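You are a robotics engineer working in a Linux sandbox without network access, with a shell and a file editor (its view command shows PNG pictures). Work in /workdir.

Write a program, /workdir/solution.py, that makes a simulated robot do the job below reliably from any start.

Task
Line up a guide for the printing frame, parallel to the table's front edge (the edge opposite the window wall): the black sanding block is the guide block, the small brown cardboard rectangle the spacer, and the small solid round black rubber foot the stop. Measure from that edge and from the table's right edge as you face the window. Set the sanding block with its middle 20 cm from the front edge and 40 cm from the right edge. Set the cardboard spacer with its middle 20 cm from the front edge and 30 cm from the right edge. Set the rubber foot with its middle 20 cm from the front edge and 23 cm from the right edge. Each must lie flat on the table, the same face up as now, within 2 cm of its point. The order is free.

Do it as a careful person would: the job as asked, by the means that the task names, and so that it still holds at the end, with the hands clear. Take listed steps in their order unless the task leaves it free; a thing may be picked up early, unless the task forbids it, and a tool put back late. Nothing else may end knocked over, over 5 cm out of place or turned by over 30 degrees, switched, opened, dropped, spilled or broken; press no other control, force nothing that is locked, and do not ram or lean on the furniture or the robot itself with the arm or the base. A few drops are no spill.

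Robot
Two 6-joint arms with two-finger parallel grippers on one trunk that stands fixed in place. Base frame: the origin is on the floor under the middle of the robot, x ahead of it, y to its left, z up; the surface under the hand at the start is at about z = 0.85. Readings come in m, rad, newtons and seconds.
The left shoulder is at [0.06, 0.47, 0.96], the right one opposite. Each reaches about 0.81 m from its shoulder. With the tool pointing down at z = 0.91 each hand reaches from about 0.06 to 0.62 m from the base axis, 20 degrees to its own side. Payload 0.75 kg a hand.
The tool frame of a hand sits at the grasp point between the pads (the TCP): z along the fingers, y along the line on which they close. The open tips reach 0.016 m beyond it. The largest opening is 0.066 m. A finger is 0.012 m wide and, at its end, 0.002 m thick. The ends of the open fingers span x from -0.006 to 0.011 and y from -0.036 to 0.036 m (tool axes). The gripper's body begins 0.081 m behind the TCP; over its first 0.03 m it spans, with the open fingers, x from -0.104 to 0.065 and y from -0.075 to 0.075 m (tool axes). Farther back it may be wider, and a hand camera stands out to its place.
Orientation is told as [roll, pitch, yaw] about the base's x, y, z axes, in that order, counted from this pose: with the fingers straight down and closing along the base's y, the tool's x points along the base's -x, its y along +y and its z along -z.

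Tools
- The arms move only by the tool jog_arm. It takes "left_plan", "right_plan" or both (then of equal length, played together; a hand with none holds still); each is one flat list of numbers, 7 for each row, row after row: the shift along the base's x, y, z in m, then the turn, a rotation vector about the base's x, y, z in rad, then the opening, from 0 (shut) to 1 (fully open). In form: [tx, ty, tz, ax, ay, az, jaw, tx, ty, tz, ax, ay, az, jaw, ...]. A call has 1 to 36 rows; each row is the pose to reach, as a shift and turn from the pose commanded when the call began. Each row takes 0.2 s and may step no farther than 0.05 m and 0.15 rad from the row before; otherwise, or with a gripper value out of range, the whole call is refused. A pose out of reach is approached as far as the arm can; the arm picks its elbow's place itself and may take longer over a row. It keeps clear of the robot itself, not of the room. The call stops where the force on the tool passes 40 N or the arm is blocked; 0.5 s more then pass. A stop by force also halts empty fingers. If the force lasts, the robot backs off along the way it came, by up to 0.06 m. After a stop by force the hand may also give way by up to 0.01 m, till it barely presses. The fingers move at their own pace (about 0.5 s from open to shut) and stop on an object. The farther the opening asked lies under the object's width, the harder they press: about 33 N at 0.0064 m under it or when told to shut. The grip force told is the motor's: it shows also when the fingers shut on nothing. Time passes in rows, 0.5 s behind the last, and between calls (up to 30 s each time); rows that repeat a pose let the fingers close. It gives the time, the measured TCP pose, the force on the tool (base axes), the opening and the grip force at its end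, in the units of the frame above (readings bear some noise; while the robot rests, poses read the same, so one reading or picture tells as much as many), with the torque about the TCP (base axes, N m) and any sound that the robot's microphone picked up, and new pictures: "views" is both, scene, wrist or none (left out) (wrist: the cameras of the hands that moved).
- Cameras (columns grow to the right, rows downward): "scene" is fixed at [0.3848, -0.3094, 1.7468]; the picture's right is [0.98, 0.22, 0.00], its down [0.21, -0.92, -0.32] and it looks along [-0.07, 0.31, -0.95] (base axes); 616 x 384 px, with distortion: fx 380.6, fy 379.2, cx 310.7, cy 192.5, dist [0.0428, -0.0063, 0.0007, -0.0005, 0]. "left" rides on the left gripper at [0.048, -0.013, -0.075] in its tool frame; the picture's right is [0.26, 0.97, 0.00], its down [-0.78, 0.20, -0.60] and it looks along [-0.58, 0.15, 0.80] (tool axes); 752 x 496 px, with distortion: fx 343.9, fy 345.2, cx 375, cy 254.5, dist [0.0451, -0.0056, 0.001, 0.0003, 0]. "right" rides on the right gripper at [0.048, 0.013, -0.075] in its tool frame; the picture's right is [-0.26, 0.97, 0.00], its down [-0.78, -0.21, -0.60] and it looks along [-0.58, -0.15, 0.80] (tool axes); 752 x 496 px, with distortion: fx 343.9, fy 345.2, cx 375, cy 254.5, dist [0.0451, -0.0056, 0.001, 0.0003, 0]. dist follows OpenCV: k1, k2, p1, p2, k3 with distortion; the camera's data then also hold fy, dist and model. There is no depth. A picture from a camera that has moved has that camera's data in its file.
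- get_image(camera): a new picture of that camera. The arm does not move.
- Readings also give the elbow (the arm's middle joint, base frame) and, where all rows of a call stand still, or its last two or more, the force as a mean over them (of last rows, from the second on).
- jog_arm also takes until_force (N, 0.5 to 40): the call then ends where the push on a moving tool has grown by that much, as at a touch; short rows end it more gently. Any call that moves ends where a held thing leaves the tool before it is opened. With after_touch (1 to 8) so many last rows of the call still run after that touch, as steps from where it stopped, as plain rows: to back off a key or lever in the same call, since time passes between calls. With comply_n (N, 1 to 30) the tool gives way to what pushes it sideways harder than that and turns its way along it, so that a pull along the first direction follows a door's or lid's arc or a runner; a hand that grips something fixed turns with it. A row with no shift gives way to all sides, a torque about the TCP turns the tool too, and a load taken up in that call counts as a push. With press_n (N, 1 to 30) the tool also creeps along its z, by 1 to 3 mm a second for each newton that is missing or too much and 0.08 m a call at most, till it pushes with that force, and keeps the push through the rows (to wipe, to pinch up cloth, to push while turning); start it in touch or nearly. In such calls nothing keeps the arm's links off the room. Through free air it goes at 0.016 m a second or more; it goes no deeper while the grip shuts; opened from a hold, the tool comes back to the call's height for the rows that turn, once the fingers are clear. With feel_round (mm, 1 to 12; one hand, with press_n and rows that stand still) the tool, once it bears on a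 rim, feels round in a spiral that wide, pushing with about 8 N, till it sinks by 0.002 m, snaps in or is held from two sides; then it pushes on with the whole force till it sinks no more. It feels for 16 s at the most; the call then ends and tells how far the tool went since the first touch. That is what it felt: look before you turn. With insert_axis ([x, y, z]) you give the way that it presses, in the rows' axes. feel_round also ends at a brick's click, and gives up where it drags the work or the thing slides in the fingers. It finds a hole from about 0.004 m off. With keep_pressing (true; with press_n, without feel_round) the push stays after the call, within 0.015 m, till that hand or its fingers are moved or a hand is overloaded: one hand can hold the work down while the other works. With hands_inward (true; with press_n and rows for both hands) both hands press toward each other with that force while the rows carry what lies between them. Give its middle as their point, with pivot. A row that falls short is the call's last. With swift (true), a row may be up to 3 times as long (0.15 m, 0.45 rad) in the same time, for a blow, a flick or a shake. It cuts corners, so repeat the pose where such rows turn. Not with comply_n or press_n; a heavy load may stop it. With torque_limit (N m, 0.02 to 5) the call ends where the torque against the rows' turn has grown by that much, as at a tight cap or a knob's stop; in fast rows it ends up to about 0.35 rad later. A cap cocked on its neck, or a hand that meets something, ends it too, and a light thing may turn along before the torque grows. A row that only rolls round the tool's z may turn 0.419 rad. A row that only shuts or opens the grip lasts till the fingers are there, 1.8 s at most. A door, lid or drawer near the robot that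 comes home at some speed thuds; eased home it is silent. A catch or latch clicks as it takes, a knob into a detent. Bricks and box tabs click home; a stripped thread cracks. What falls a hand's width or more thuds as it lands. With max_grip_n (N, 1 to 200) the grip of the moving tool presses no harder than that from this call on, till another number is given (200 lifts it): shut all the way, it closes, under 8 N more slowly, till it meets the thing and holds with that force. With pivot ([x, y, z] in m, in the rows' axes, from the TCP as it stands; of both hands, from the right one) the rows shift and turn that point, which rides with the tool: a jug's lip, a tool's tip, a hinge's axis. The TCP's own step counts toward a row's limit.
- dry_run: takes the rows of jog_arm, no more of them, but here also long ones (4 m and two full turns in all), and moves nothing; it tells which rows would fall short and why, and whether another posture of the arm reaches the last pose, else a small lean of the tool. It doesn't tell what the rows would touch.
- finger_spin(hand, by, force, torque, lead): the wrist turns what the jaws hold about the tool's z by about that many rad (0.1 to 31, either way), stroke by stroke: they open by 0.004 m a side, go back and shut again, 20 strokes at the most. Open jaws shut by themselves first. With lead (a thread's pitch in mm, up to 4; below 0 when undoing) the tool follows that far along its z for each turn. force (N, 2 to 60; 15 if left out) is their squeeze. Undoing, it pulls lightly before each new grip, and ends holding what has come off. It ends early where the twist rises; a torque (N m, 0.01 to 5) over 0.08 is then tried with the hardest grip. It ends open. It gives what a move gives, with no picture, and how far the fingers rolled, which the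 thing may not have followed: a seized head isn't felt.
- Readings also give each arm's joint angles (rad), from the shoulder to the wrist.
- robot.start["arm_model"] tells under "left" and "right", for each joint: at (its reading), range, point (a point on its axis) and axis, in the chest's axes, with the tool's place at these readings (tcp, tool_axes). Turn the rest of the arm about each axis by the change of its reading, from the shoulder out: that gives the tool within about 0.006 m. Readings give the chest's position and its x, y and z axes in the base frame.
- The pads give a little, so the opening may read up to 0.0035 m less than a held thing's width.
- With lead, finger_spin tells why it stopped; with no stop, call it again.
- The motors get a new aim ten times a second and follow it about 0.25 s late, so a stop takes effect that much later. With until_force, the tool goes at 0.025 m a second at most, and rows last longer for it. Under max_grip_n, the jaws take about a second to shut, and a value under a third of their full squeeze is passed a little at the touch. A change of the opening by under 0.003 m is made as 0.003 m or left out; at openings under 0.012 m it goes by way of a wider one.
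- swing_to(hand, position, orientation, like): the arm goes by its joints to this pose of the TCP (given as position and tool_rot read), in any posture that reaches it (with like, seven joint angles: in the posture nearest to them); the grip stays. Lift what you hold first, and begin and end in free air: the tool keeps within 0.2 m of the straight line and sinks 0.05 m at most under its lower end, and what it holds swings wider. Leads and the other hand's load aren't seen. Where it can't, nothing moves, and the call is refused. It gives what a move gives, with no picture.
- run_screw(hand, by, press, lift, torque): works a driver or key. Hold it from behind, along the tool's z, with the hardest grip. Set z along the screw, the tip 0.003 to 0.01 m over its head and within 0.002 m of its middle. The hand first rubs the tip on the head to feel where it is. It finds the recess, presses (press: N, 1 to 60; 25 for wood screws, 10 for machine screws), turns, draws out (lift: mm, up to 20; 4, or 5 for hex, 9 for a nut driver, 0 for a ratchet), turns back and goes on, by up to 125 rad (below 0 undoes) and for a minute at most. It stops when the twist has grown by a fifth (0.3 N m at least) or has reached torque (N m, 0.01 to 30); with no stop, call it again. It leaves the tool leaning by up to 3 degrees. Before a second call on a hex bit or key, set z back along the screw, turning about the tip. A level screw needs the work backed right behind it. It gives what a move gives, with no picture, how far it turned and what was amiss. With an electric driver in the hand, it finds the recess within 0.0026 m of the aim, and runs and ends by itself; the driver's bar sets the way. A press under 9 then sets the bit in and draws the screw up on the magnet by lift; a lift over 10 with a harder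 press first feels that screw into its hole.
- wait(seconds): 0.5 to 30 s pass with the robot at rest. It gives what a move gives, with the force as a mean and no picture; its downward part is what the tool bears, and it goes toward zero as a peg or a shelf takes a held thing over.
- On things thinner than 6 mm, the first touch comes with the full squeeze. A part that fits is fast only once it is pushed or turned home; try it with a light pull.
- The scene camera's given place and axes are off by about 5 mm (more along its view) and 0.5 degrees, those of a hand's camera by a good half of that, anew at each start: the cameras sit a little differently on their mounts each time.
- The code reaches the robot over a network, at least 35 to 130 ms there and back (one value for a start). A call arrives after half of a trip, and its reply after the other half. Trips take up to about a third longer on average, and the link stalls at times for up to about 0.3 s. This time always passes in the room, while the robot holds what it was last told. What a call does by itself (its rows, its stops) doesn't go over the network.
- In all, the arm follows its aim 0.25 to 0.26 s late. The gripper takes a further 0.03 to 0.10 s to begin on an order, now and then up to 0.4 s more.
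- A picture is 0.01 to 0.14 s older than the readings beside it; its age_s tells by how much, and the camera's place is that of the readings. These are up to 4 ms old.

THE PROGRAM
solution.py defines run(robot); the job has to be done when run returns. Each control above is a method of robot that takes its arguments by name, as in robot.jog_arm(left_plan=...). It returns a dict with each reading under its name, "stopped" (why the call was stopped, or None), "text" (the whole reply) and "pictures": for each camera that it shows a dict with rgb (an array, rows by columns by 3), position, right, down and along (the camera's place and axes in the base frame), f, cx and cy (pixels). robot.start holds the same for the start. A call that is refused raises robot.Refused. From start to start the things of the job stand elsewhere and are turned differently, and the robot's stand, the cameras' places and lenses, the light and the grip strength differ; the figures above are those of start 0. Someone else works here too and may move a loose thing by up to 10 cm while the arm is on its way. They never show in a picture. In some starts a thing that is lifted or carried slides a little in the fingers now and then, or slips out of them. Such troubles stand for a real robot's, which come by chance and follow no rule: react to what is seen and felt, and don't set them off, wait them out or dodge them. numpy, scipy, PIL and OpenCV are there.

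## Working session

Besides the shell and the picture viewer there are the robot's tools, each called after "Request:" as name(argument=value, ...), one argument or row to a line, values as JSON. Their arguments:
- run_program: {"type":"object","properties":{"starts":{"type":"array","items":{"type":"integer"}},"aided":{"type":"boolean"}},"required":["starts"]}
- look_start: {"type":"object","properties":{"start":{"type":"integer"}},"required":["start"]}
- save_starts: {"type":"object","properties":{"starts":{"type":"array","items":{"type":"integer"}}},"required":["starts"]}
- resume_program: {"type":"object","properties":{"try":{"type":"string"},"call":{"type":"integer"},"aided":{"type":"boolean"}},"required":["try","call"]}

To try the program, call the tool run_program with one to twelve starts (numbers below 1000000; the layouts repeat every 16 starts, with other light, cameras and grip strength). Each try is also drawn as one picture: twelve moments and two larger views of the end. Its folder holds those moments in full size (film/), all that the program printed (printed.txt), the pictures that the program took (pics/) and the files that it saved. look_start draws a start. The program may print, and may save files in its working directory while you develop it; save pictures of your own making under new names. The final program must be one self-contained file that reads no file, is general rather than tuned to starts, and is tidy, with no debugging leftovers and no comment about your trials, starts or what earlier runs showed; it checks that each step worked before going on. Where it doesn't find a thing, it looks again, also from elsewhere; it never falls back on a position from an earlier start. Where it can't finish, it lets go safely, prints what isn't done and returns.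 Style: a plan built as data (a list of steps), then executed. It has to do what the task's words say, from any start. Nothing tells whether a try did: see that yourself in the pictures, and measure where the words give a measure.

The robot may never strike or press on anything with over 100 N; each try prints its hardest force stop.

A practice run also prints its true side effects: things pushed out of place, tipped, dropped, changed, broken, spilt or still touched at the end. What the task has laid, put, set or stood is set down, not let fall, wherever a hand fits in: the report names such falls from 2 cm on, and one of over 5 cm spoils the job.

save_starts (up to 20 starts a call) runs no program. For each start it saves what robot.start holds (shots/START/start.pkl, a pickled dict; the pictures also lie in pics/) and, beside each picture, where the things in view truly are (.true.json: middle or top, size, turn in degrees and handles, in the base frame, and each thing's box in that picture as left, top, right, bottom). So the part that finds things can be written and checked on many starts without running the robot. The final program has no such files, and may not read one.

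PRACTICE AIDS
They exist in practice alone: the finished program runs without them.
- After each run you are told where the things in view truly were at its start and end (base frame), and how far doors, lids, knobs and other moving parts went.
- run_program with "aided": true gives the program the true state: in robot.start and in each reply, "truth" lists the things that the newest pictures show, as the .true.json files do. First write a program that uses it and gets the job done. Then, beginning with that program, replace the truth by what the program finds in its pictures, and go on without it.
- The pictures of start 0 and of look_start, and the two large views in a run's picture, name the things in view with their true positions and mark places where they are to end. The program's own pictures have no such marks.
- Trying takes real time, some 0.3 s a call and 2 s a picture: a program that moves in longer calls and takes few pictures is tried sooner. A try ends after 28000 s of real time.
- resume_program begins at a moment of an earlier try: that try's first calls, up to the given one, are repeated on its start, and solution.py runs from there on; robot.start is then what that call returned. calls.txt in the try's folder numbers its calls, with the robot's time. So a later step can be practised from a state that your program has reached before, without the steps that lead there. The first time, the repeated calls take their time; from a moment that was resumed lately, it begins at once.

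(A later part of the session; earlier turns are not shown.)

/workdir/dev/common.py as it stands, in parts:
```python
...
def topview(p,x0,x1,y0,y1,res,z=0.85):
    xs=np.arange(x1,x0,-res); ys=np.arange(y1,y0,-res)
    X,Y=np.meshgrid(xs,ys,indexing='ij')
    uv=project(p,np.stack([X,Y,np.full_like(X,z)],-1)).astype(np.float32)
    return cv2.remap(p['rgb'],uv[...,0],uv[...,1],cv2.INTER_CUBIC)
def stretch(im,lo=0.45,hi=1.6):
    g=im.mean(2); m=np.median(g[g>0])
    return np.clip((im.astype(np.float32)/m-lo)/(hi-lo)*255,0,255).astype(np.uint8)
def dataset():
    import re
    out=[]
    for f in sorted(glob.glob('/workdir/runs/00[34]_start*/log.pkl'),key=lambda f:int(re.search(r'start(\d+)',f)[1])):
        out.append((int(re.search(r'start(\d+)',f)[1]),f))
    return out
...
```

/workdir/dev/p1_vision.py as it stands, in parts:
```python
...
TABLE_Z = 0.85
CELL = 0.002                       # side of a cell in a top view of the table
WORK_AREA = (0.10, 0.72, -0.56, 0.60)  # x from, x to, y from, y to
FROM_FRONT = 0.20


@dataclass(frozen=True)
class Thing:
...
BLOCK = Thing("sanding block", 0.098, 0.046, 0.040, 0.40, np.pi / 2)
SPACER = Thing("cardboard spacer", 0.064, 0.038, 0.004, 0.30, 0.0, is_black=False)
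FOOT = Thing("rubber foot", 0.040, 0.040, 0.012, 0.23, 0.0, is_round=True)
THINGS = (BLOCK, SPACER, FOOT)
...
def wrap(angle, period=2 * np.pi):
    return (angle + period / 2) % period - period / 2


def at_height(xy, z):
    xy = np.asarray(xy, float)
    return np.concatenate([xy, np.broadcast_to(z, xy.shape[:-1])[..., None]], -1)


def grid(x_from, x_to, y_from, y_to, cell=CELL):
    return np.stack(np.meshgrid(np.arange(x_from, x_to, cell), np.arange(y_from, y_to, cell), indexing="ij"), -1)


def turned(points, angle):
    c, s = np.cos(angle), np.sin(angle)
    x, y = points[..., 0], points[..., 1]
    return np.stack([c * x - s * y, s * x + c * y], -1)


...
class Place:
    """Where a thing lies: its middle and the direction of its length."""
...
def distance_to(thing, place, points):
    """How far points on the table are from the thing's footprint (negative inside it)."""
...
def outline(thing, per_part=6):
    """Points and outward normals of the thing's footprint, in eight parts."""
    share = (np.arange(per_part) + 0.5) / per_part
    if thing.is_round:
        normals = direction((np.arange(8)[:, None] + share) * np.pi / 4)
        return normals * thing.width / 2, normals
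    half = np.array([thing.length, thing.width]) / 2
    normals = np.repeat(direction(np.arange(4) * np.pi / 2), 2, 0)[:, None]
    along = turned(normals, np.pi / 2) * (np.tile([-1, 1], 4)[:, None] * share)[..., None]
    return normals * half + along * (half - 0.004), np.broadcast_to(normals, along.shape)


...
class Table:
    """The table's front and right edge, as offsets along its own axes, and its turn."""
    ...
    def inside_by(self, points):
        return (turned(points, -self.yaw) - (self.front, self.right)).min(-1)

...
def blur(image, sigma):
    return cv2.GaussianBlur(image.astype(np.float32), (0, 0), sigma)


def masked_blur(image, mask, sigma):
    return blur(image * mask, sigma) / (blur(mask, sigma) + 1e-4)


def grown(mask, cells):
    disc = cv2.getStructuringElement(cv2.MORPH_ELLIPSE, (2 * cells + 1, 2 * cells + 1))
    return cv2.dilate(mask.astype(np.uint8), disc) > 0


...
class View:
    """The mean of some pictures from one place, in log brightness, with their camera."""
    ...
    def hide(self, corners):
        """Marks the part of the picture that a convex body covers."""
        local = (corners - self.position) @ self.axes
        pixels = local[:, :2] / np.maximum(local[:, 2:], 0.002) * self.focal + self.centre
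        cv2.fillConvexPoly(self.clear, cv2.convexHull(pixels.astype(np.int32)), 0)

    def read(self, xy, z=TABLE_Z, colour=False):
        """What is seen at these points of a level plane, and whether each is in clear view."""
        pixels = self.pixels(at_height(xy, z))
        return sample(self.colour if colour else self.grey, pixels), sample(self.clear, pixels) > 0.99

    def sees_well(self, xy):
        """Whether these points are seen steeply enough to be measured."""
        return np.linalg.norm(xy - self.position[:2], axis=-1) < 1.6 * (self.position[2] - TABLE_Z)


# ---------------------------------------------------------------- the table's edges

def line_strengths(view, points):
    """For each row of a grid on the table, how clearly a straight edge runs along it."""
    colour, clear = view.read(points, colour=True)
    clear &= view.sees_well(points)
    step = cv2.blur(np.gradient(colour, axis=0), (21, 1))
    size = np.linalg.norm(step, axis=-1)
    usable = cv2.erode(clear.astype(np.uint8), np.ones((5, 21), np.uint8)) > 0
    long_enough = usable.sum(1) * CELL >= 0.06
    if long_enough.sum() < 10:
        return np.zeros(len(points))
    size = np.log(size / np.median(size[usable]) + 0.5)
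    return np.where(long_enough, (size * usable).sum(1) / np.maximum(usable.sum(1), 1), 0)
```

View /workdir/dev/a.png

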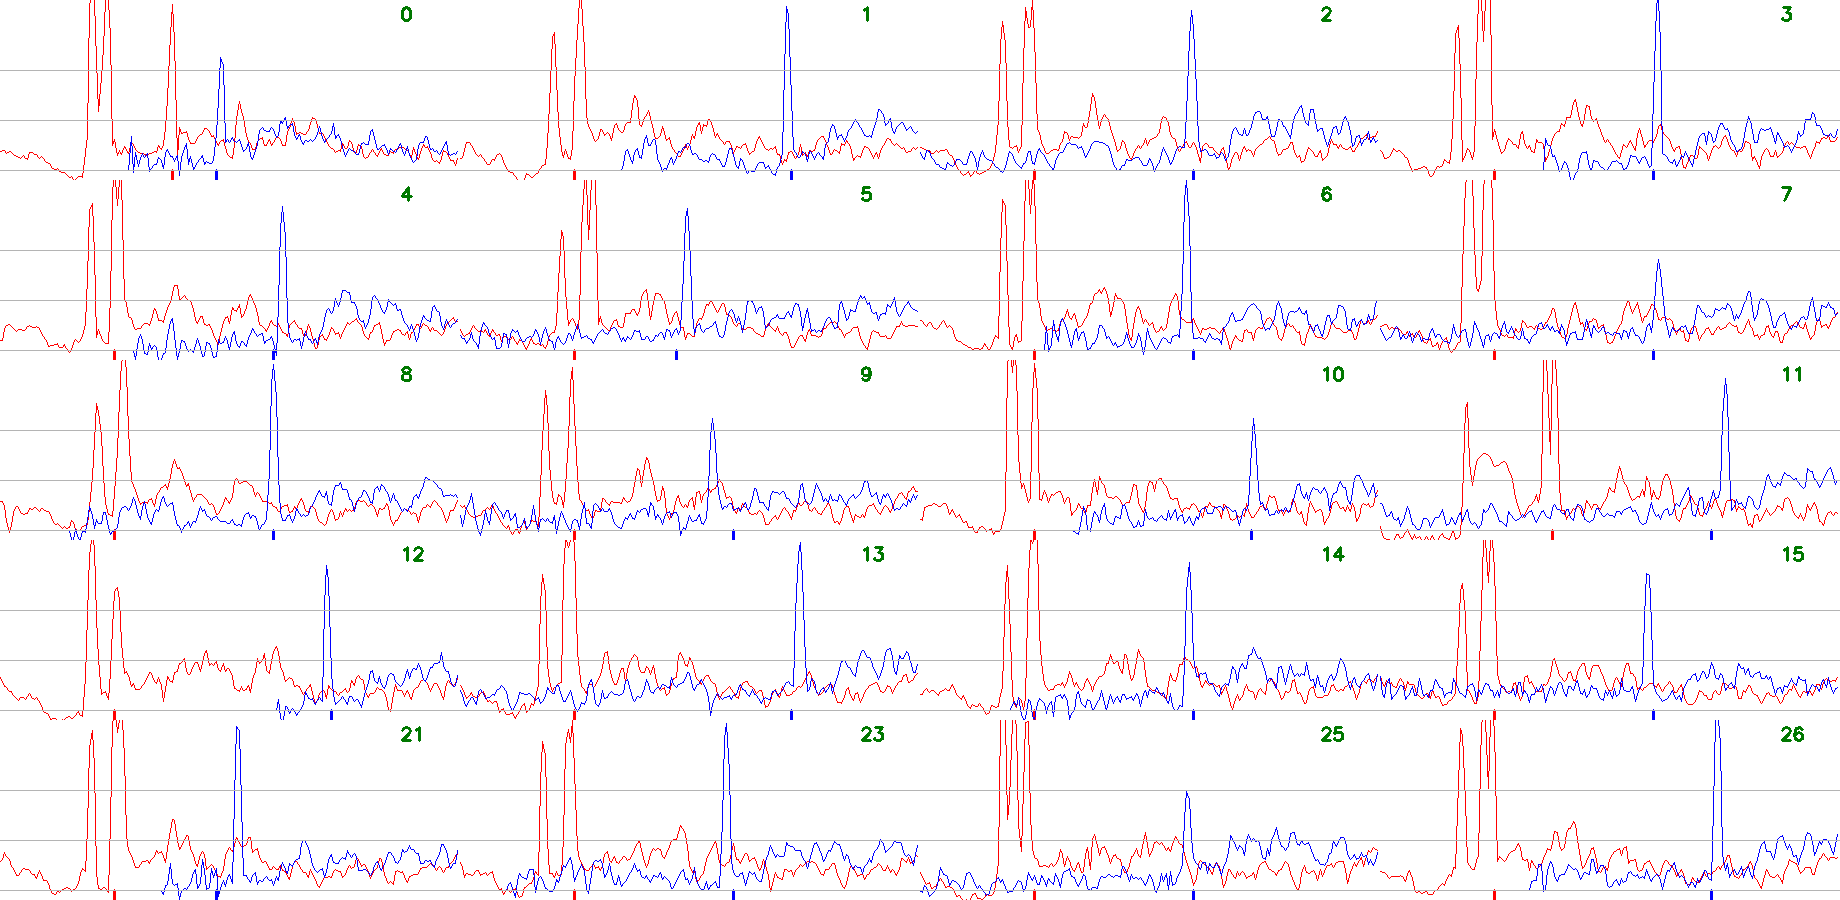

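```bash
cd /workdir; python3 - <<'E'
s=open('dev/p1_vision.py').read()
s=s[:s.index("# ---------------------------------------------------------------- the table's edges")]
s+='''# ---------------------------------------------------------------- the table's edges

def line_strengths(view, points, usable):
    """For each row of a grid on the table, how clearly a straight edge runs along it."""
    colour, clear = view.read(points, colour=True)
    step = np.linalg.norm(cv2.blur(np.gradient(colour, axis=0), (15, 1)), axis=-1)
    usable = usable & clear & view.sees_well(points)
    usable = cv2.erode(usable.astype(np.uint8), np.ones((5, 15), np.uint8)) > 0
    counts = usable.sum(1)
    if (counts * CELL >= 0.07).sum() < 10:
        return np.zeros(len(points))
    ranked = np.sort(np.where(usable, step, np.inf), 1)
    along_most = ranked[np.arange(len(points)), counts * 2 // 5]
    return np.where(counts * CELL >= 0.07, along_most / np.median(step[usable]), 0)


def first_edge(strengths):
    """The row, with its fraction, of the last clear edge: the first as seen from the table."""
    for row in range(len(strengths) - 2, 0, -1):
        before, peak, after = strengths[row - 1:row + 2]
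        if peak > EDGE_STRENGTH and peak >= max(before, after) and min(before, after) > 0:
            return row + 0.5 * (before - after) / (before - 2 * peak + after - 1e-9)
    return None


def find_front_edge(view):
    """The turn of the table and the offset of its front edge, or None."""
    points = grid(0.08, 0.44, -0.24, 0.40)

    def strengths(yaw):
        return line_strengths(view, turned(points, yaw), np.True_)

    yaw = 0.0
    for turns in (np.arange(-12, 12.1, 0.75), np.arange(-0.6, 0.61, 0.15)):
        yaw = max(yaw + np.radians(turns), key=lambda a: (strengths(a) ** 2).sum())
    row = first_edge(strengths(yaw))
    return None if row is None else (float(yaw), points[0, 0, 0] + row * CELL)


def find_right_edge(view, table, places):
    """The offset of the table's right edge, square to the front edge, or None."""
    points = grid(table.front + 0.01, table.front + 0.45, -0.65, -0.05).transpose(1, 0, 2)
    sightings = []
    for skew in np.radians(np.arange(-1.5, 1.6, 0.5)):
        pivot = np.array([table.front + FROM_FRONT, 0])
        sheared = points + (points - pivot)[..., :1] * (0, skew)
        on_table = turned(sheared, table.yaw)
        strengths = line_strengths(view, on_table, ~covered(view, on_table, places, 0.012))
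        row = first_edge(strengths)
        if row is not None:
            sightings.append((strengths[round(row)], points[0, 0, 1] + row * CELL))
    return max(sightings)[1] if sightings else None


def covered(view, points, places, margin):
    """Which points of the table top lie near a thing or are hidden behind one."""
    hidden = np.zeros(points.shape[:-1], bool)
    for thing, place in places.items():
        for height in (0, thing.height / 2, thing.height):
            share = height / (view.position[2] - TABLE_Z)
            hidden |= distance_to(thing, place, points + share * (view.position[:2] - points)) < margin
    return hidden


# ---------------------------------------------------------------- the things

def part_scores(thing, steps):
    """Rates the steps in brightness (outside less inside) across parts of a thing's outline."""
    if thing.is_black:
        return np.log(0.25 + np.minimum(np.abs(steps), 0.15) / 0.03)
    return np.log(0.25 + np.clip(-steps, 0, 1.0) / 0.1)


def rough_places(view, thing, points, allowed, count=6):
    """Places on a grid where the outline of the thing's top face fits best."""
    grey, clear = view.read(points, TABLE_Z + thing.height)
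    clear &= view.sees_well(points)
    pad = int(thing.length / CELL)
    rows, columns = grey.shape
    padded = np.pad(np.where(clear, blur(grey, 0.6), np.nan), pad, constant_values=np.nan)

    def mean_at(offsets):
        cells = np.rint(offsets / CELL).astype(int) + pad
        return sum(padded[i:i + rows, j:j + columns] for i, j in cells) / len(cells)

    rim, normals = outline(thing)
    best, best_yaw = np.full(grey.shape, -np.inf), np.zeros(grey.shape)
    for yaw in [0.0] if thing.is_round else np.radians(np.arange(-90, 90, 6)):
        outer, inner = turned(rim + 0.003 * normals, yaw), turned(rim - 0.003 * normals, yaw)
        score = sum(np.nan_to_num(part_scores(thing, mean_at(a) - mean_at(b))) for a, b in zip(outer, inner))
        best_yaw[score > best] = yaw
        best = np.maximum(best, score)
    best[~(allowed & clear)] = -np.inf
    found = []
    while len(found) < count and np.isfinite(best.max()):
        cell = np.unravel_index(best.argmax(), best.shape)
        found.append(Place(points[cell], best_yaw[cell]))
        best[np.linalg.norm(points - points[cell], axis=-1) < 0.012] = -np.inf
    return found


def outline_fit(view, thing, xy, yaw):
    """How well the thing's outline fits the picture at each of several places."""
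    rim, normals = outline(thing, 10)
    rim = xy[:, None, None] + turned(rim, yaw[:, None, None])
    normals = turned(normals, yaw[:, None, None])
    scores = []
    for z in (TABLE_Z + thing.height, TABLE_Z):
        (outer, outer_clear), (inner, inner_clear) = (view.read(rim + side * normals, z) for side in (0.002, -0.002))
        steps = (outer - inner).mean(-1)
        score = part_scores(thing, steps) + 0.2 * np.minimum(np.abs(steps), 1)
        scores.append(np.where((outer_clear & inner_clear).all(-1), score, 0))
    faces_camera = ((view.position[:2] - rim) * normals).sum(-1).mean(-1) > 0
    return np.where(faces_camera, 0.75 * np.maximum(*scores) + 0.25 * np.minimum(*scores), scores[0]).mean(-1)


def refined(view, thing, place):
    """The best fitting place near a rough one, and its fit."""
    for step in (0.002, 0.001, 0.0005):
        turns = [0.0] if thing.is_round else np.arange(-2, 3) * step * 20
        tries = np.array(list(itertools.product(*[np.arange(-2, 3) * step] * 2, turns))) + (*place.xy, place.yaw)
        fits = outline_fit(view, thing, tries[:, :2], tries[:, 2])
        place = Place(tries[fits.argmax(), :2], float(tries[fits.argmax(), 2]))
    return fits.max(), place


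def face_of(view, thing, place):
    """The colour of the thing's top face over that of the table around it, and its unevenness."""
    points = place.xy + grid(-0.1, 0.1, -0.1, 0.1, 0.003)
    distance = distance_to(thing, place, points)
    colour, clear = view.read(points, TABLE_Z + thing.height, colour=True)
    face, around = colour[clear & (distance < -0.005)], colour[clear & (distance > 0.008) & (distance < 0.04)]
    if len(face) < 0.6 * (distance < -0.005).sum() or len(around) < 20:
        return np.zeros(3), np.inf
    return np.median(face, 0) - np.median(around, 0), face.mean(-1).std()


def looks_like(view, thing, place):
    colour, unevenness = face_of(view, thing, place)
    if thing.is_black:
        return colour.mean() < 0.25 and unevenness < 0.25
    return colour.mean() > 0.3 and colour[0] - colour[2] > 0.08 and unevenness < 0.25


def find_thing(view, thing, table, others, near=None):
    """Where a thing lies in this view (within 0.15 m of near, if that is given), or None."""
    points = grid(*WORK_AREA) if near is None else near + grid(-0.21, 0.21, -0.21, 0.21)
    allowed = (table.inside_by(points) > 0) & ~covered(view, points, others, 0.008)
    if near is not None:
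        allowed &= np.linalg.norm(points - near, axis=-1) < 0.15
    fits = [refined(view, thing, place) for place in rough_places(view, thing, points, allowed)]
    fits = [(fit, place) for fit, place in fits if fit > LEAST_FIT and looks_like(view, thing, place)]
    return max(fits, key=lambda pair: pair[0])[1] if fits else None


# ---------------------------------------------------------------- where a hand truly is

def mottling(grey, mask, fine=1.0, coarse=7.0):
    """The table top's pattern, freed from light and shade and brought to even contrast."""
    mask = mask.astype(np.float32)
    pattern = (masked_blur(grey, mask, fine) - masked_blur(grey, mask, coarse)) * mask
    contrast = np.sqrt(np.maximum(masked_blur(pattern ** 2, mask, 3 * coarse), 0))
    return np.clip(pattern / (contrast + 0.003), -2.5, 2.5)


class TableTop:
    """The bare table top as the scene camera saw it, and where something else lies on it."""

    def __init__(self, view, table, places):
        self.points = grid(*WORK_AREA)
        self.grey, seen = view.read(self.points)
        seen &= (table.inside_by(self.points) > 0.012) & ~covered(view, self.points, places, 0.015)
        usual = np.median(self.grey[seen])
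        odd = seen & (np.abs(self.grey - usual) > 0.9)
        self.clutter = grown(odd, 2)
        self.bare = seen & ~grown(odd, 14)

    def match(self, view, tcp, turn, shift, places):
        """Corrects a hand camera's pose by a turn about the TCP and a shift, from a guess of both.

        Gives the likeness of the two patterns, the turn and the shift.
        """
        near = view.sees_well(self.points)
        if (near & self.bare).sum() < 2000:
            return 0.0, turn, shift
        rows, columns = np.nonzero(near)
        window = np.s_[rows.min():rows.max() + 1, columns.min():columns.max() + 1]
        points, grey = self.points[window], self.grey[window]
        bare = (self.bare & near)[window] & ~covered(view.moved(turn, shift, tcp), points, places, 0.015)
        best = self._polish(view, tcp, points, grey, bare, turn, shift)
        if best[0] < 0.65:
            for guess in self._guesses(view, tcp, points[::2, ::2], blur(grey, 0.8)[::2, ::2], bare[::2, ::2], shift):
                best = max(best, self._polish(view, tcp, points, grey, bare, *guess), key=lambda m: m[0])
        return best

    @staticmethod
    def _guesses(view, tcp, points, grey, bare, shift, reach=11):
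        known = np.pad(mottling(grey, bare, 0.7, 3.5), reach)
        guesses = []
        for angles in itertools.product(np.arange(-2, 3) * 0.05, np.arange(-2, 3) * 0.05, np.arange(-2, 3) * 0.05):
            turn = Rotation.from_rotvec(angles)
            seen, clear = view.moved(turn, shift, tcp).read(points)
            mask = clear & bare
            likeness = cv2.matchTemplate(known, mottling(seen, mask, 0.7, 3.5), cv2.TM_CCORR) / (mask.sum() + 200)
            cell = np.array(np.unravel_index(likeness.argmax(), likeness.shape))
            guesses.append((likeness.max(), turn, shift + (*((cell - reach) * 2 * CELL), 0)))
        return [guess[1:] for guess in sorted(guesses, key=lambda g: -g[0])[:3]]

    @staticmethod
    def _polish(view, tcp, points, grey, bare, turn, shift):
        for _ in range(20):
            moved = view.moved(turn, shift, tcp)
            seen, clear = moved.read(points)
            mask = clear & bare
            ours, known = mottling(seen, mask), mottling(grey, mask)
            mask = ~grown(~mask, 1)
            if mask.sum() < 2000:
                return 0.0, turn, shift
            slope = np.stack(np.gradient((ours + known) / 2, CELL), -1)[mask]
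            spots = at_height(points[mask], TABLE_Z)
            rays = spots - moved.position
            by_shift = np.column_stack([slope, -(slope * rays[:, :2]).sum(1) / rays[:, 2]])
            jacobian = np.hstack([np.cross(spots - (tcp + shift), by_shift), by_shift])
            weighted = jacobian.T / (0.3 + blur((ours - known) ** 2, 4)[mask])
            step = 1.5 * np.linalg.lstsq(weighted @ jacobian, weighted @ (ours - known)[mask], rcond=None)[0]
            turn, shift = Rotation.from_rotvec(step[:3]) * turn, shift + step[3:]
            if np.abs(step[:3]).max() < 3e-4:
                break
        if turn.magnitude() > 0.22 or np.linalg.norm(shift) > 0.06:
            return 0.0, turn, shift
        return float(np.corrcoef(ours[mask], known[mask])[0, 1]), turn, shift
'''
s=s.replace("FROM_FRONT = 0.20\n","FROM_FRONT = 0.20\nEDGE_STRENGTH = 3.0\nLEAST_FIT = 0.7\n")
open('dev/p1_vision.py','w').write(s)
E
cat > dev/t1.py <<'E'
import sys,time; sys.path.insert(0,'/workdir/dev')
from common import *
from p1_vision import *
import p1_vision as V
np.set_printoptions(precision=1,suppress=True,linewidth=200)
for s,f in dataset():
    t0=time.time()
    p,T,L=read(f); v=View([p]); c=T['work table']['centre']; fx=c[0]-0.665; ry=c[1]-0.766
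    yaw,front=find_front_edge(v); tb=Table(yaw,front,-1.0); places={}; out=''
    for th in (SPACER,BLOCK,FOOT):
        pts=grid(*WORK_AREA); allowed=(tb.inside_by(pts)>0)&~covered(v,pts,places,0.008)
        fits=sorted([refined(v,th,q) for q in rough_places(v,th,pts,allowed)],key=lambda a:-a[0])
        tc=np.array(T[th.name]['centre'][:2])
        good=[a for a in fits if np.linalg.norm(a[1].xy-tc)<0.03]
        places[th]=good[0][1]
        bad=[a for a in fits if np.linalg.norm(a[1].xy-good[0][1].xy)>0.008]
        col,un=face_of(v,th,places[th])
        out+=' | %.2f/%.2f%s c%.2f,%.2f u%.2f'%(good[0][0],bad[0][0] if bad else -9,'*' if bad and looks_like(v,th,bad[0][1]) else ' ',col.mean(),col[0]-col[2],un)
    right=find_right_edge(v,tb,places); tb=Table(yaw,front,right)
    e=[(turned(places[th].xy,-yaw)-(front,right)-(np.array(T[th.name]['centre'][:2])-(fx,ry)))*1000 for th in places]
    print('%2d yaw %.1f'%(s,np.degrees(yaw)),out,*e,'%.0f %.0f'%(np.degrees(wrap(places[SPACER].yaw-yaw,np.pi)),np.degrees(wrap(places[BLOCK].yaw-yaw-np.pi/2,np.pi))),'%.1fs'%(time.time()-t0))
E
python3 dev/t1.py
```

```text
 0 yaw 0.3  | 2.10/0.99* c0.61,0.51 u0.02 | 1.74/1.48  c-0.45,0.02 u0.04 | 1.70/1.64  c-0.37,0.05 u0.16 [-1.9 -3.9] [-1.4 -5.4] [-0.4 -2.5] 1 0 2.0s
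 1 yaw 0.8  | 2.26/0.48  c0.76,0.47 u0.00 | 1.64/1.26  c-0.02,0.03 u0.04 | 1.68/1.61* c-0.36,0.07 u0.11 [3.  7.6] [ 4.1 11.2] [0.1 3. ] 0 -2 2.0sTraceback (most recent call last):
  File "/workdir/dev/t1.py", line 15, in <module>
    places[th]=good[0][1]
               ~~~~^^^
IndexError: list index out of range
```

```bash
cd /workdir; cat > dev/t2.py <<'E'
import sys,time; sys.path.insert(0,'/workdir/dev')
from common import *
from p1_vision import *
ims=[]
for s,f in dataset()[:6]:
    p,T,L=read(f); v=View([p])
    yaw,front=find_front_edge(v); tb=Table(yaw,front,-1.0); places={}
    im=stretch(topview(p,0.1,0.72,-0.56,0.6,0.002)).copy()
    for th,col in ((BLOCK,(255,0,0)),(FOOT,(0,255,0))):
        pts=grid(*WORK_AREA); allowed=(tb.inside_by(pts)>0)
        for q in rough_places(v,th,pts,allowed):
            fit,q=refined(v,th,q); rim=turned(outline(th)[0].reshape(-1,2),q.yaw)+q.xy
            for x,y in rim: cv2.circle(im,(int((0.6-y)/.002),int((0.72-x)/.002)),0,col)
            cv2.putText(im,'%.2f'%fit,(int((0.6-q.xy[1])/.002),int((0.72-q.xy[0])/.002)),0,0.4,col)
    ims.append(im)
cv2.imwrite('/workdir/dev/a.png',np.vstack([np.hstack(ims[:3]),np.hstack(ims[3:])])[...,::-1])
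E
python3 dev/t2.py
```

```text
(no output)
```

View /workdir/dev/a.png

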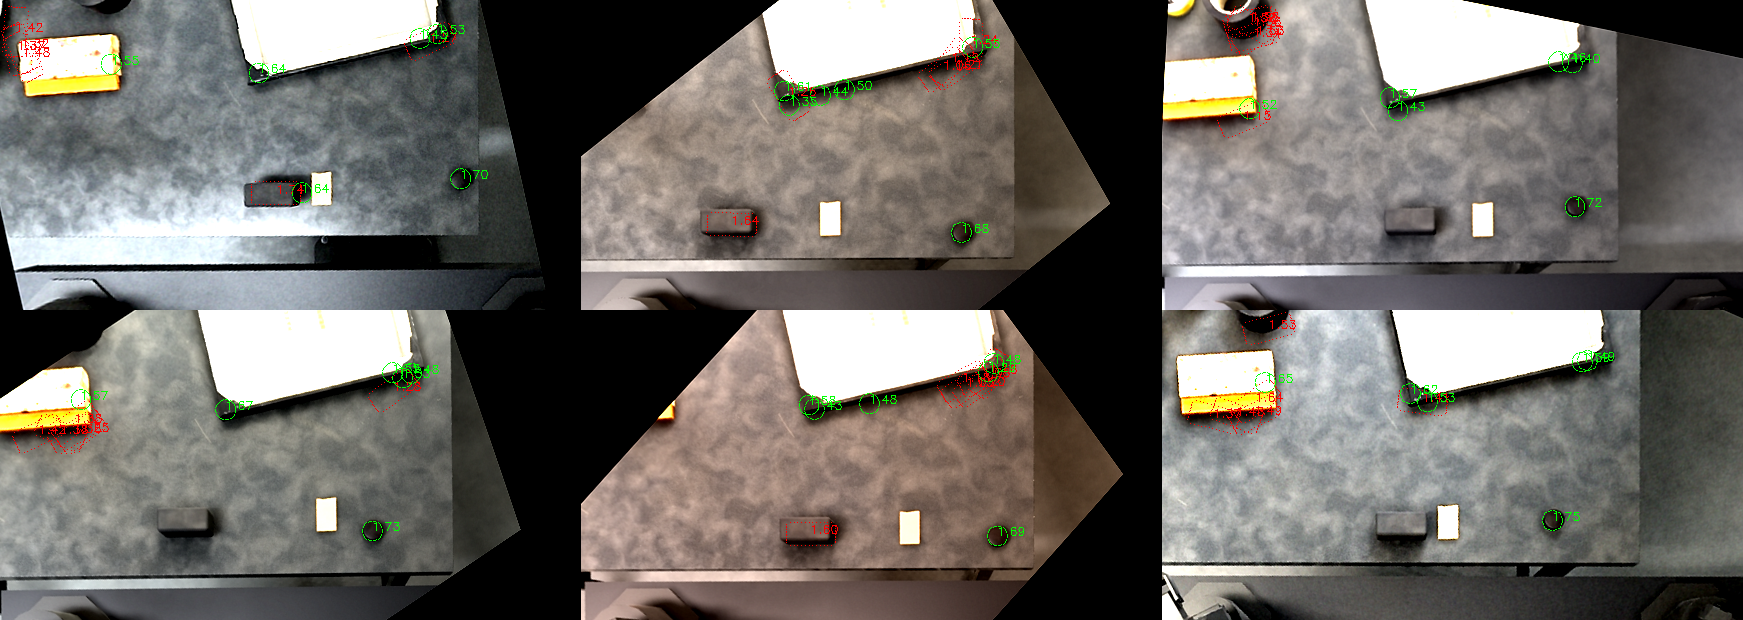

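```bash
cd /workdir; python3 - <<'E'
s=open('dev/p1_vision.py').read()
a=s.index("def part_scores"); b=s.index("def refined")
s=s[:a]+'''def part_scores(thing, across, energy):
    """Rates parts of an outline by how much of the brightness slope there runs square to them."""
    if not thing.is_black:
        across = np.minimum(across + 2 * FAINT_SLOPE, 0)
    return np.sqrt(0.02 + across ** 2 / (energy + FAINT_SLOPE ** 2))


def rough_places(view, thing, points, allowed, count=6):
    """Places on a grid where the outline of the thing's top face fits best."""
    grey, clear = view.read(points, TABLE_Z + thing.height)
    clear = ~grown(~(clear & view.sees_well(points)), 2)
    pad = int(thing.length / CELL)
    rows, columns = grey.shape
    slope_x, slope_y = (np.pad(slope * clear, pad) for slope in np.gradient(blur(grey, 0.8), CELL))
    energy = slope_x ** 2 + slope_y ** 2

    def score_of(rim, normals):
        windows = [np.s_[i:i + rows, j:j + columns] for i, j in np.rint(rim / CELL).astype(int) + pad]
        across = sum(slope_x[w] * x + slope_y[w] * y for w, (x, y) in zip(windows, normals.astype(np.float32)))
        return part_scores(thing, across / len(rim), sum(energy[w] for w in windows) / len(rim))

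    rim, normals = outline(thing)
    best, best_yaw = np.zeros(grey.shape), np.zeros(grey.shape)
    for yaw in [0.0] if thing.is_round else np.radians(np.arange(-90, 90, 6)):
        score = sum(map(score_of, turned(rim, yaw), turned(normals, yaw)))
        best_yaw[score > best] = yaw
        best = np.maximum(best, score)
    best[~(allowed & clear)] = 0
    found = []
    while len(found) < count and best.any():
        cell = np.unravel_index(best.argmax(), best.shape)
        found.append(Place(points[cell], best_yaw[cell]))
        best[np.linalg.norm(points - points[cell], axis=-1) < 0.012] = 0
    return found


def outline_fit(view, thing, xy, yaw, probe=0.0018):
    """How well the thing's outline fits the picture at each of several places, from 0 to 1."""
    rim, normals = outline(thing, 10)
    rim = xy[:, None, None] + turned(rim, yaw[:, None, None])
    normals = turned(normals, yaw[:, None, None])
    probes = rim + probe * np.stack([turned(normals, quarter * np.pi / 2) for quarter in range(4)])
    scores = []
    for z in (TABLE_Z + thing.height, TABLE_Z):
        grey, clear = view.read(probes, z)
        across, along = (grey[:2] - grey[2:]) / (2 * probe)
        score = part_scores(thing, across.mean(-1), (across ** 2 + along ** 2).mean(-1))
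        sharpness = 0.05 * np.tanh(np.abs(across.mean(-1)) / 200)
        scores.append(np.where(clear.all((0, -1)), score + sharpness, 0.35))
    faces_camera = ((view.position[:2] - rim) * normals).sum(-1).mean(-1) > 0
    return np.where(faces_camera, 0.75 * np.maximum(*scores) + 0.25 * np.minimum(*scores), scores[0]).mean(-1)


'''+s[b:]
s=s.replace("LEAST_FIT = 0.7\n","LEAST_FIT = 0.6\nFAINT_SLOPE = 15.0\n")
open('dev/p1_vision.py','w').write(s)
E
sed -i 's/out+=.*/out+=" | %.2f\/%.2f%s c%.2f,%.2f u%.2f"%(good[0][0],bad[0][0] if bad else -9,"*" if bad and looks_like(v,th,bad[0][1]) else " ",col.mean(),col[0]-col[2],un)/; s/>0.008\]/>0.012]/' dev/t1.py; python3 dev/t1.py
```

```text
 0 yaw 0.3  | 0.85/0.54* c0.61,0.51 u0.02 | 0.91/0.73  c-0.46,0.03 u0.04 | 0.87/0.73  c-0.37,0.05 u0.16 [-1.9 -3.9] [-2.4 -5.9] [-0.4 -2.5] 1 -0 2.2s
 1 yaw 0.8  | 0.89/0.46  c0.76,0.47 u0.00 | 0.93/0.74* c-0.02,0.04 u0.04 | 0.93/0.68  c-0.36,0.07 u0.11 [3.  8.1] [ 4.6 11.2] [0.1 3. ] 0 -2 2.2s
 2 yaw 0.8  | 0.88/0.54  c0.79,0.48 u0.01 | 0.83/0.74* c-0.07,0.03 u0.03 | 0.98/0.73  c-0.39,0.07 u0.07 [1.2 0.6] [4.6 2.6] [-0.2 -0.3] 0 0 2.2sTraceback (most recent call last):
  File "/workdir/dev/t1.py", line 15, in <module>
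    places[th]=good[0][1]
               ~~~~^^^
IndexError: list index out of range
```

```bash
cd /workdir; python3 dev/t2.py; python3 - <<'E'
import sys; sys.path.insert(0,'/workdir/dev')
from common import *
ims=[]
for s,f in dataset()[:16]:
    p,T,L=read(f); c=T['sanding block']['centre']
    ims.append(stretch(topview(p,c[0]-0.055,c[0]+0.055,c[1]-0.08,c[1]+0.08,0.00075,0.89),0.4,1.5))
a=cv2.imread('dev/a.png'); b=np.vstack([np.hstack(ims[:8]),np.hstack(ims[8:])])[...,::-1]
b=np.pad(b,((0,0),(0,a.shape[1]-b.shape[1]),(0,0)))
cv2.imwrite('dev/a.png',np.vstack([a[310:],b]))
E
```

```text
(no output)
```

View /workdir/dev/a.png

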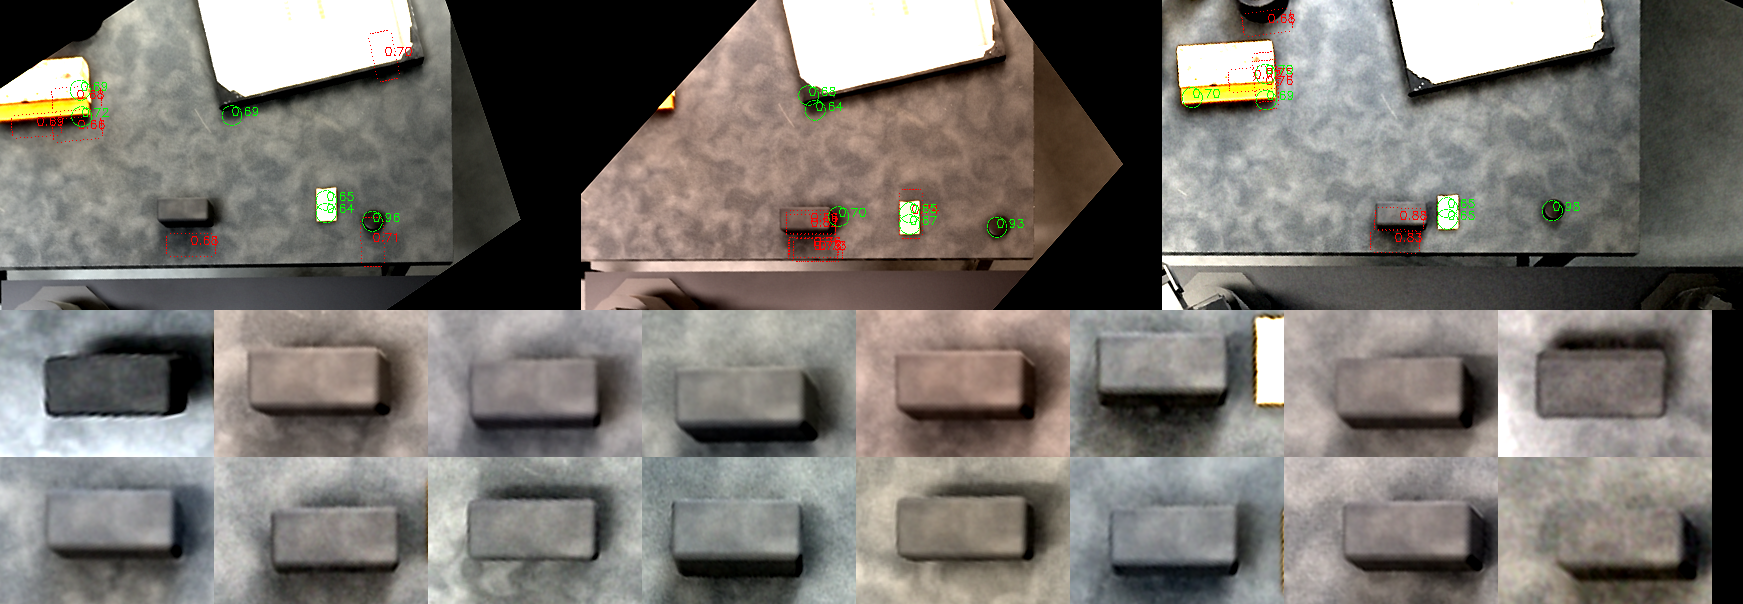

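```bash
cd /workdir; python3 - <<'E'
s=open('dev/p1_vision.py').read()
a=s.index("def part_scores"); b=s.index("def face_of")
s=s[:a]+'''def part_scores(thing, across, energy):
    """Rates parts of an outline by how much of the brightness slope there runs square to them."""
    if not thing.is_black:
        across = np.minimum(across + 2 * FAINT_SLOPE, 0)
    return np.sqrt(0.02 + across ** 2 / (energy + FAINT_SLOPE ** 2))


def rough_places(view, thing, points, allowed, count=8):
    """Places on a grid where the outline of the thing's top face fits best."""
    grey, clear = view.read(points, TABLE_Z + thing.height)
    clear = ~grown(~clear, 1)
    pad = int(thing.length / CELL)
    rows, columns = grey.shape
    slope_x, slope_y = (np.pad(slope * clear, pad) for slope in np.gradient(blur(grey, 0.7), CELL))
    energy = slope_x ** 2 + slope_y ** 2

    def score_of(rim, normals):
        windows = [np.s_[i:i + rows, j:j + columns] for i, j in np.rint(rim / CELL).astype(int) + pad]
        across = sum(slope_x[w] * x + slope_y[w] * y for w, (x, y) in zip(windows, normals.astype(np.float32)))
        scores = part_scores(thing, across / len(rim), sum(energy[w] for w in windows) / len(rim))
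        return scores + cv2.dilate(scores, np.ones((3, 3), np.uint8))

    rim, normals = outline(thing)
    best, best_yaw = np.zeros(grey.shape), np.zeros(grey.shape)
    for yaw in [0.0] if thing.is_round else np.radians(np.arange(-90, 90, 6)):
        score = sum(map(score_of, turned(rim, yaw), turned(normals, yaw)))
        best_yaw[score > best] = yaw
        best = np.maximum(best, score)
    best[~(allowed & clear)] = 0
    found = []
    while len(found) < count and best.any():
        cell = np.unravel_index(best.argmax(), best.shape)
        found.append(Place(points[cell], best_yaw[cell]))
        best[np.linalg.norm(points - points[cell], axis=-1) < 0.012] = 0
    return found


def outline_fit(view, thing, xy, yaw, probe=0.0018):
    """How well the thing's outline fits the picture at each of several places, from 0 to 1."""
    rim, normals = outline(thing, 10)
    rim = xy[:, None, None] + turned(rim, yaw[:, None, None])
    normals = turned(normals, yaw[:, None, None])
    probes = rim + probe * np.stack([turned(normals, quarter * np.pi / 2) for quarter in range(4)])
    scores = []
    for z in (TABLE_Z + thing.height, TABLE_Z):
        grey, clear = view.read(probes, z)
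        across, along = (grey[:2] - grey[2:]) / (2 * probe)
        score = part_scores(thing, across.mean(-1), (across ** 2 + along ** 2).mean(-1))
        sharpness = SHARP * np.tanh(np.abs(across.mean(-1)) / 200)
        scores.append(np.where(clear.all((0, -1)), score + sharpness, 0.35))
    faces_camera = ((view.position[:2] - rim) * normals).sum(-1).mean(-1) > 0
    return np.where(faces_camera, MIX * np.maximum(*scores) + (1-MIX) * np.minimum(*scores), scores[0]).mean(-1)


def refined(view, thing, place):
    """The best fitting place near a rough one, and its fit."""
    for step in (0.002, 0.001, 0.0005):
        turns = [0.0] if thing.is_round else np.arange(-2, 3) * step * 20
        tries = np.array(list(itertools.product(*[np.arange(-2, 3) * step] * 2, turns))) + (*place.xy, place.yaw)
        fits = outline_fit(view, thing, tries[:, :2], tries[:, 2])
        place = Place(tries[fits.argmax(), :2], float(tries[fits.argmax(), 2]))
    return fits.max(), place


'''+s[b:]
s=s.replace("FAINT_SLOPE = 15.0\n","FAINT_SLOPE = 15.0\nSHARP=0.05\nMIX=0.75\nINSET=0.0015\n")
s=s.replace("return normals * thing.width / 2, normals","return normals * (thing.width / 2 - INSET), normals").replace("half = np.array([thing.length, thing.width]) / 2\n","half = np.array([thing.length, thing.width]) / 2 - INSET * thing.is_black\n")
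a=s.index("def find_thing"); b=s.index("# ---------------------------------------------------------------- where a hand")
s=s[:a]+'''def candidates(view, thing, table, others, near=None):
    """The places that the thing may have in this view, the best fitting first."""
    view = view.without(lambda ground: (table.inside_by(ground) < 0.004) | covered(view, ground, others, 0.003))
    points = grid(*WORK_AREA) if near is None else near + grid(-0.21, 0.21, -0.21, 0.21)
    grey, clear = view.read(points, TABLE_Z + thing.height)
    if not clear.any():
        return []
    brightness = masked_blur(grey, clear, 4) - np.median(grey[clear])
    allowed = (table.inside_by(points) > 0.005) & (brightness < 0.5 if thing.is_black else brightness > 0.15)
    for other, place in others.items():
        allowed &= distance_to(other, place, points) > thing.width / 2 - 0.008
    if near is not None:
        allowed &= np.linalg.norm(points - near, axis=-1) < 0.15
    fits = [refined(view, thing, place) for place in rough_places(view, thing, points, allowed)]
    return sorted([(fit, place) for fit, place in fits if looks_like(view, thing, place)], key=lambda pair: -pair[0])


'''+s[b:]
s=s.replace('''    def read(self, xy''','''    def without(self, is_hidden):
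        """This view with those parts of the table plane left out that a test picks, or seen too flat."""
        rows, columns = self.grey.shape
        pixels = np.stack(np.meshgrid(np.arange(columns), np.arange(rows)), -1).astype(np.float32)
        matrix = np.array([[self.focal[0], 0, self.centre[0]], [0, self.focal[1], self.centre[1]], [0, 0, 1]])
        flat = cv2.undistortPoints(pixels.reshape(-1, 1, 2), matrix, self.lens).reshape(rows, columns, 2)
        rays = at_height(flat, 1.0) @ self.axes.T
        ground = self.position[:2] + rays[..., :2] * (TABLE_Z - self.position[2]) / np.minimum(rays[..., 2:], -1e-3)
        view = copy.copy(self)
        view.clear = self.clear * (self.sees_well(ground, 2.2) & ~is_hidden(ground))
        return view

    def read(self, xy''').replace('''def sees_well(self, xy):''','''def sees_well(self, xy, slope=1.6):''').replace("< 1.6 * (self.position[2]","< slope * (self.position[2]")
open('dev/p1_vision.py','w').write(s)
E
cat > dev/mk_views.py <<'E'
import sys,time; sys.path.insert(0,'/workdir/dev')
from common import *
from p1_vision import *
np.set_printoptions(precision=1,suppress=True,linewidth=200)
D=np.diag([-1.,1,-1])
def hand_view(r,h):
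    v=View([r['pictures'][h]]); R=Rotation.from_euler('xyz',r[h+'_tool_rot']).as_matrix()@D; tcp=np.array(r[h+'_position']); gap=r[h+'_finger_gap']
    for sg in(-1,1):
        v.hide(np.array([[x,sg*(gap/2+y),z] for z,xs,ys in((0.02,(-.009,.014),(-.003,.006)),(-0.055,(-.018,.036),(-.003,.035))) for x in xs for y in ys])@R.T+tcp)
    return v,tcp
out=[]
for s,f in dataset():
    p,T,L=read(f); v=View([p]); c=T['work table']['centre']; fx=c[0]-0.665; ry=c[1]-0.766
    yaw,front=find_front_edge(v); tb=Table(yaw,front,-1.0)
    sp=candidates(v,SPACER,tb,{})[0][1]; right=find_right_edge(v,tb,{SPACER:sp}); tb=Table(yaw,front,right)
    tru=lambda th:Place(sp.xy+turned(np.array(T[th.name]['centre'][:2])-T[SPACER.name]['centre'][:2],yaw),th.goal_yaw+yaw)
    places={th:tru(th) for th in THINGS}; top=TableTop(v,tb,places)
    item=dict(s=s,scene=v,table=tb,places=places,wrist={},T=T); cal={h:(Rotation.identity(),np.zeros(3)) for h in('left','right')}; line=''
    for tag,r in L[4:]:
        for h in r.get('pictures',{}):
            w,tcp=hand_view(r,h); t0=time.time()
            like,turn,shift=top.match(w,tcp,*cal[h],places); cal[h]=(turn,shift); cal['left']=(cal['left'][0],shift)
            w=w.moved(turn,shift,tcp); w.colour=w.colour.astype(np.float32); item['wrist'][tag]=w
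            line+=' | %.2f %s %s %.1fs'%(like,np.degrees(turn.as_rotvec()),shift*1000,time.time()-t0)
            if tag=='edge':
                e=find_right_edge(w,tb,places); line+=' edge %s'%(None if e is None else round((e-right)*1000,1))
    print(s,line); pickle.dump(item,open(f'/workdir/dev/view{s}.pkl','wb'))
E
python3 dev/mk_views.py | sed 's/  */ /g'
```

```text
0 | 0.80 [-2.5 -1.6 2.2] [ 1.1 0.9 -3.8] 0.3s edge -0.5 | 0.74 [-2.8 -0.7 2.7] [ 0.4 4.8 -2.3] 0.1s | 0.55 [-3.9 -3.9 3.4] [-0.3 2.3 -6.7] 0.9s | 0.77 [-1.7 2.1 -0.4] [-3.9 1.4 -4.6] 0.3s
1 | 0.93 [ 0.7 0.8 -0.8] [ 3.8 -7.6 14.7] 0.3s edge 0.4 | 0.81 [ 0. 1.3 -1.1] [ 5.2 -7.6 14.1] 0.2s | 0.67 [ 0.2 0.7 -0.3] [ 1.9 -3.7 11.8] 0.1s | 0.92 [-2.2 0.4 3.2] [2.1 7.6 0.6] 0.2s
2 | 0.87 [0.1 0.5 2.2] [ 2.7 -5.4 -7.9] 0.4s edge 0.2 | 0.76 [-0.7 1.5 2.1] [ 4.4 -2. -4.3] 0.2s | 0.58 [-1.2 0.6 2.1] [ 5.6 -5.4 -6.5] 0.7s | 0.89 [-4. 2.7 2.5] [-9.1 -1.7 3.7] 0.4s
3 | 0.92 [4.2 1.6 1.3] [-8.1 14.3 0.2] 2.3s edge 0.0 | 0.82 [3.8 1.6 0.2] [-10.5 12. -1.9] 0.2s | 0.70 [2.5 2.9 0.3] [-10.6 9.2 -2.1] 0.2s | 0.92 [3.9 0.3 0.4] [-4.1 14.4 -3. ] 0.4s
4 | 0.89 [-1.1 -2.3 1.7] [10.6 8.4 -0.6] 0.5s edge 0.0 | 0.79 [-0.7 -2. 2.4] [10.2 10. -0.2] 0.2s | 0.59 [-0.5 -2.7 2.3] [8.3 9.7 1.7] 0.6s | 0.93 [ 0.7 2.1 -2.2] [2.2 7.9 4.6] 0.2s
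5 | 0.89 [-0.7 0.6 -2.3] [18.6 2.5 1.8] 0.3s edge 171.8 | 0.79 [-1. 0.6 -2.6] [19.8 3.3 2.8] 0.2s | 0.59 [-1.2 0.1 -3.1] [22.7 4.7 2.8] 0.7s | 0.87 [-1.7 -1.2 0.4] [13.7 2.8 5.1] 0.2s
6 | 0.78 [-5.8 0.8 -3. ] [21.9 2.1 12.2] 0.8s edge -2.1 | 0.80 [-2. -5.1 -1.5] [-0. -2.7 -1.8] 0.2s | 0.46 [-1.8 -6.3 -1.8] [-2.5 5.7 -2.3] 1.0s | 0.87 [ 2.8 -3.3 -2.2] [ 4. -6.4 -4.4] 0.3s
7 | 0.72 [-0.5 -0.4 6.6] [-4.2 4.2 4.9] 0.7s edge -2.1 | 0.78 [ 0.1 -1.2 7.5] [-6.7 2.3 2.1] 0.1s | 0.64 [-1.5 -1.2 6.6] [-8.1 6.9 3. ] 0.7s | 0.80 [-0.4 -0.5 -1.5] [-6.9 6.7 1. ] 0.2s
8 | 0.91 [ 0.9 1.3 -3.4] [-0.1 -6.3 2.2] 0.4s edge -0.9 | 0.84 [ 0.5 1.3 -3.7] [ 2.5 -9.5 1.5] 0.2s | 0.73 [ 0.4 1.7 -3.6] [ 4.2 -8.8 0.6] 0.1s | 0.89 [-0. 2. -4.4] [10.6 11.7 7.5] 0.2s
9 | 0.83 [-4.2 0.6 3.3] [ 6.1 -19.4 -4. ] 0.8s edge -0.2 | 0.81 [-4.4 -0. 3.9] [ 6.1 -18.7 -4.1] 0.2s | 0.70 [-4.6 -3.1 3.8] [ 5.2 -21.4 -5.5] 0.1s | 0.89 [ 1.5 -0.8 4.3] [-1.7 -7.5 -4.9] 0.3s
10 | 0.74 [ 2.1 -0.6 3.3] [-8.2 7.5 4. ] 0.5s edge -0.1 | 0.77 [1.4 0.6 3.5] [-7.6 5.9 6.8] 0.2s | 0.60 [0.2 0.2 3. ] [-8.8 9.7 6.1] 0.7s | 0.86 [-2.3 2.2 0.6] [1.5 1.2 4.3] 0.2s
11 | 0.84 [ 0.8 -0.4 -1.7] [-2.1 11.4 -4.3] 0.5s edge 0.0 | 0.80 [ 0.1 -0. -2. ] [-1.2 9. 1.5] 0.2s | 0.67 [ 0.7 -0.4 -1.5] [-0.4 8.4 1.2] 0.1s | 0.90 [-2.2 4.5 -1.1] [1.1 6.1 1.8] 0.3s
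12 | 0.87 [1.4 0.6 1.5] [-1.6 -6.1 0.6] 0.4s edge -0.3 | 0.79 [0.7 1.7 1.1] [ 1.9 -5.9 4.6] 0.2s | 0.67 [-0.1 0.9 1.2] [ 1. -7.5 2.8] 0.1s | 0.87 [ 0.5 -1.4 2.2] [4.1 3.6 1.9] 0.2s
13 | 0.84 [-2.5 -1.9 5.8] [ 1.8 3.6 -3.8] 0.4s edge -0.7 | 0.77 [-1.9 -2.3 6.4] [ 4.2 4.5 -4.2] 0.2s | 0.55 [-2.3 -3.8 5.5] [-0.5 1.4 -2. ] 0.7s | 0.87 [-0.6 -0.6 2.9] [-6.1 -2.2 2.6] 0.2s
14 | 0.85 [-2.6 1. 2.7] [ 3.5 -10.8 2.1] 0.6s edge 0.0 | 0.69 [-2.8 1. 3. ] [ 0. -11.2 2.4] 0.2s | 0.64 [-3.2 -0.2 2.6] [ 6.3 -11.4 2.2] 0.7s | 0.91 [0.8 3.6 2.3] [ 0.9 -5.7 -4.7] 0.4s
15 | 0.82 [-0.5 0.6 -2.3] [-5.7 -8.7 4. ] 0.4s edge -1.1 | 0.78 [-0.7 1. -2.2] [ -2.3 -14.4 4.6] 0.1s | 0.58 [-1. -0.1 -2. ] [ -3.9 -13.6 2.1] 0.7s | 0.84 [1. 3.4 2.7] [-3.6 -3.7 -4.3] 1.4s
21 | 0.90 [-0.4 1.4 -1.5] [12.6 8.9 -3.1] 0.3s edge 0.1 | 0.79 [-0.8 1.3 -1.7] [12.7 10.7 -1. ] 0.2s | 0.55 [-1.3 0.5 -2.2] [13.9 9.9 -0.1] 0.7s | 0.85 [-1.3 -0.3 0.7] [2.5 9.9 1.7] 0.2s
23 | 0.87 [-0.5 -1.1 7.8] [ 1.6 -7.6 7.4] 0.4s edge 163.3 | 0.79 [ 0.1 -1.2 8.2] [ 2.4 -5.3 5.5] 0.2s | 0.66 [-1.5 -1.2 7.6] [-3. -4.1 6.8] 0.1s | 0.90 [-0.3 -0.8 -0.8] [-1.7 -2.7 2.1] 0.2s
25 | 0.85 [-3. 0.4 2.4] [ -5.5 -16.5 0.2] 0.6s edge 0.0 | 0.79 [-4.1 0.4 3. ] [ 0.1 -12.3 1.6] 0.2s | 0.68 [-4.5 -2.8 2.9] [ -1.4 -13.3 0.2] 0.1s | 0.87 [ 1.6 -0.7 3.2] [-0.4 -7.2 -6.3] 0.3s
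26 | 0.86 [ 1.5 -0. 3.5] [-9.1 8.6 1.6] 0.6s edge -0.1 | 0.85 [1.3 0.5 3.7] [-8.6 4.8 3.2] 0.2s | 0.65 [0.2 0.5 3.4] [-9.6 6.5 2.4] 0.7s | 0.93 [-2.8 2.1 0.7] [3.1 3.7 0.6] 0.2s
29 | 0.84 [-2.2 -1.5 5.9] [ 5. 7.3 -7. ] 0.4s edge -0.0 | 0.77 [-1.8 -2.1 6.4] [ 5.8 7.1 -6.3] 0.2s | 0.55 [-2.4 -3.8 5.5] [ 1.8 4. -5.9] 0.7s | 0.87 [-0.8 -0.5 2.7] [-2.7 -1. -6.4] 0.2s
31 | 0.90 [-0.8 1.1 -2.4] [-0.7 -2.2 2.3] 0.3s edge 0.3 | 0.83 [-1. 1.2 -2.1] [ 3.9 -7.8 2.8] 0.2s | 0.62 [-1.4 0.1 -2. ] [ 2.7 -6.1 -0.1] 0.7s | 0.89 [1. 3.5 1.8] [ 1.9 0.9 -0.9] 0.3s
```

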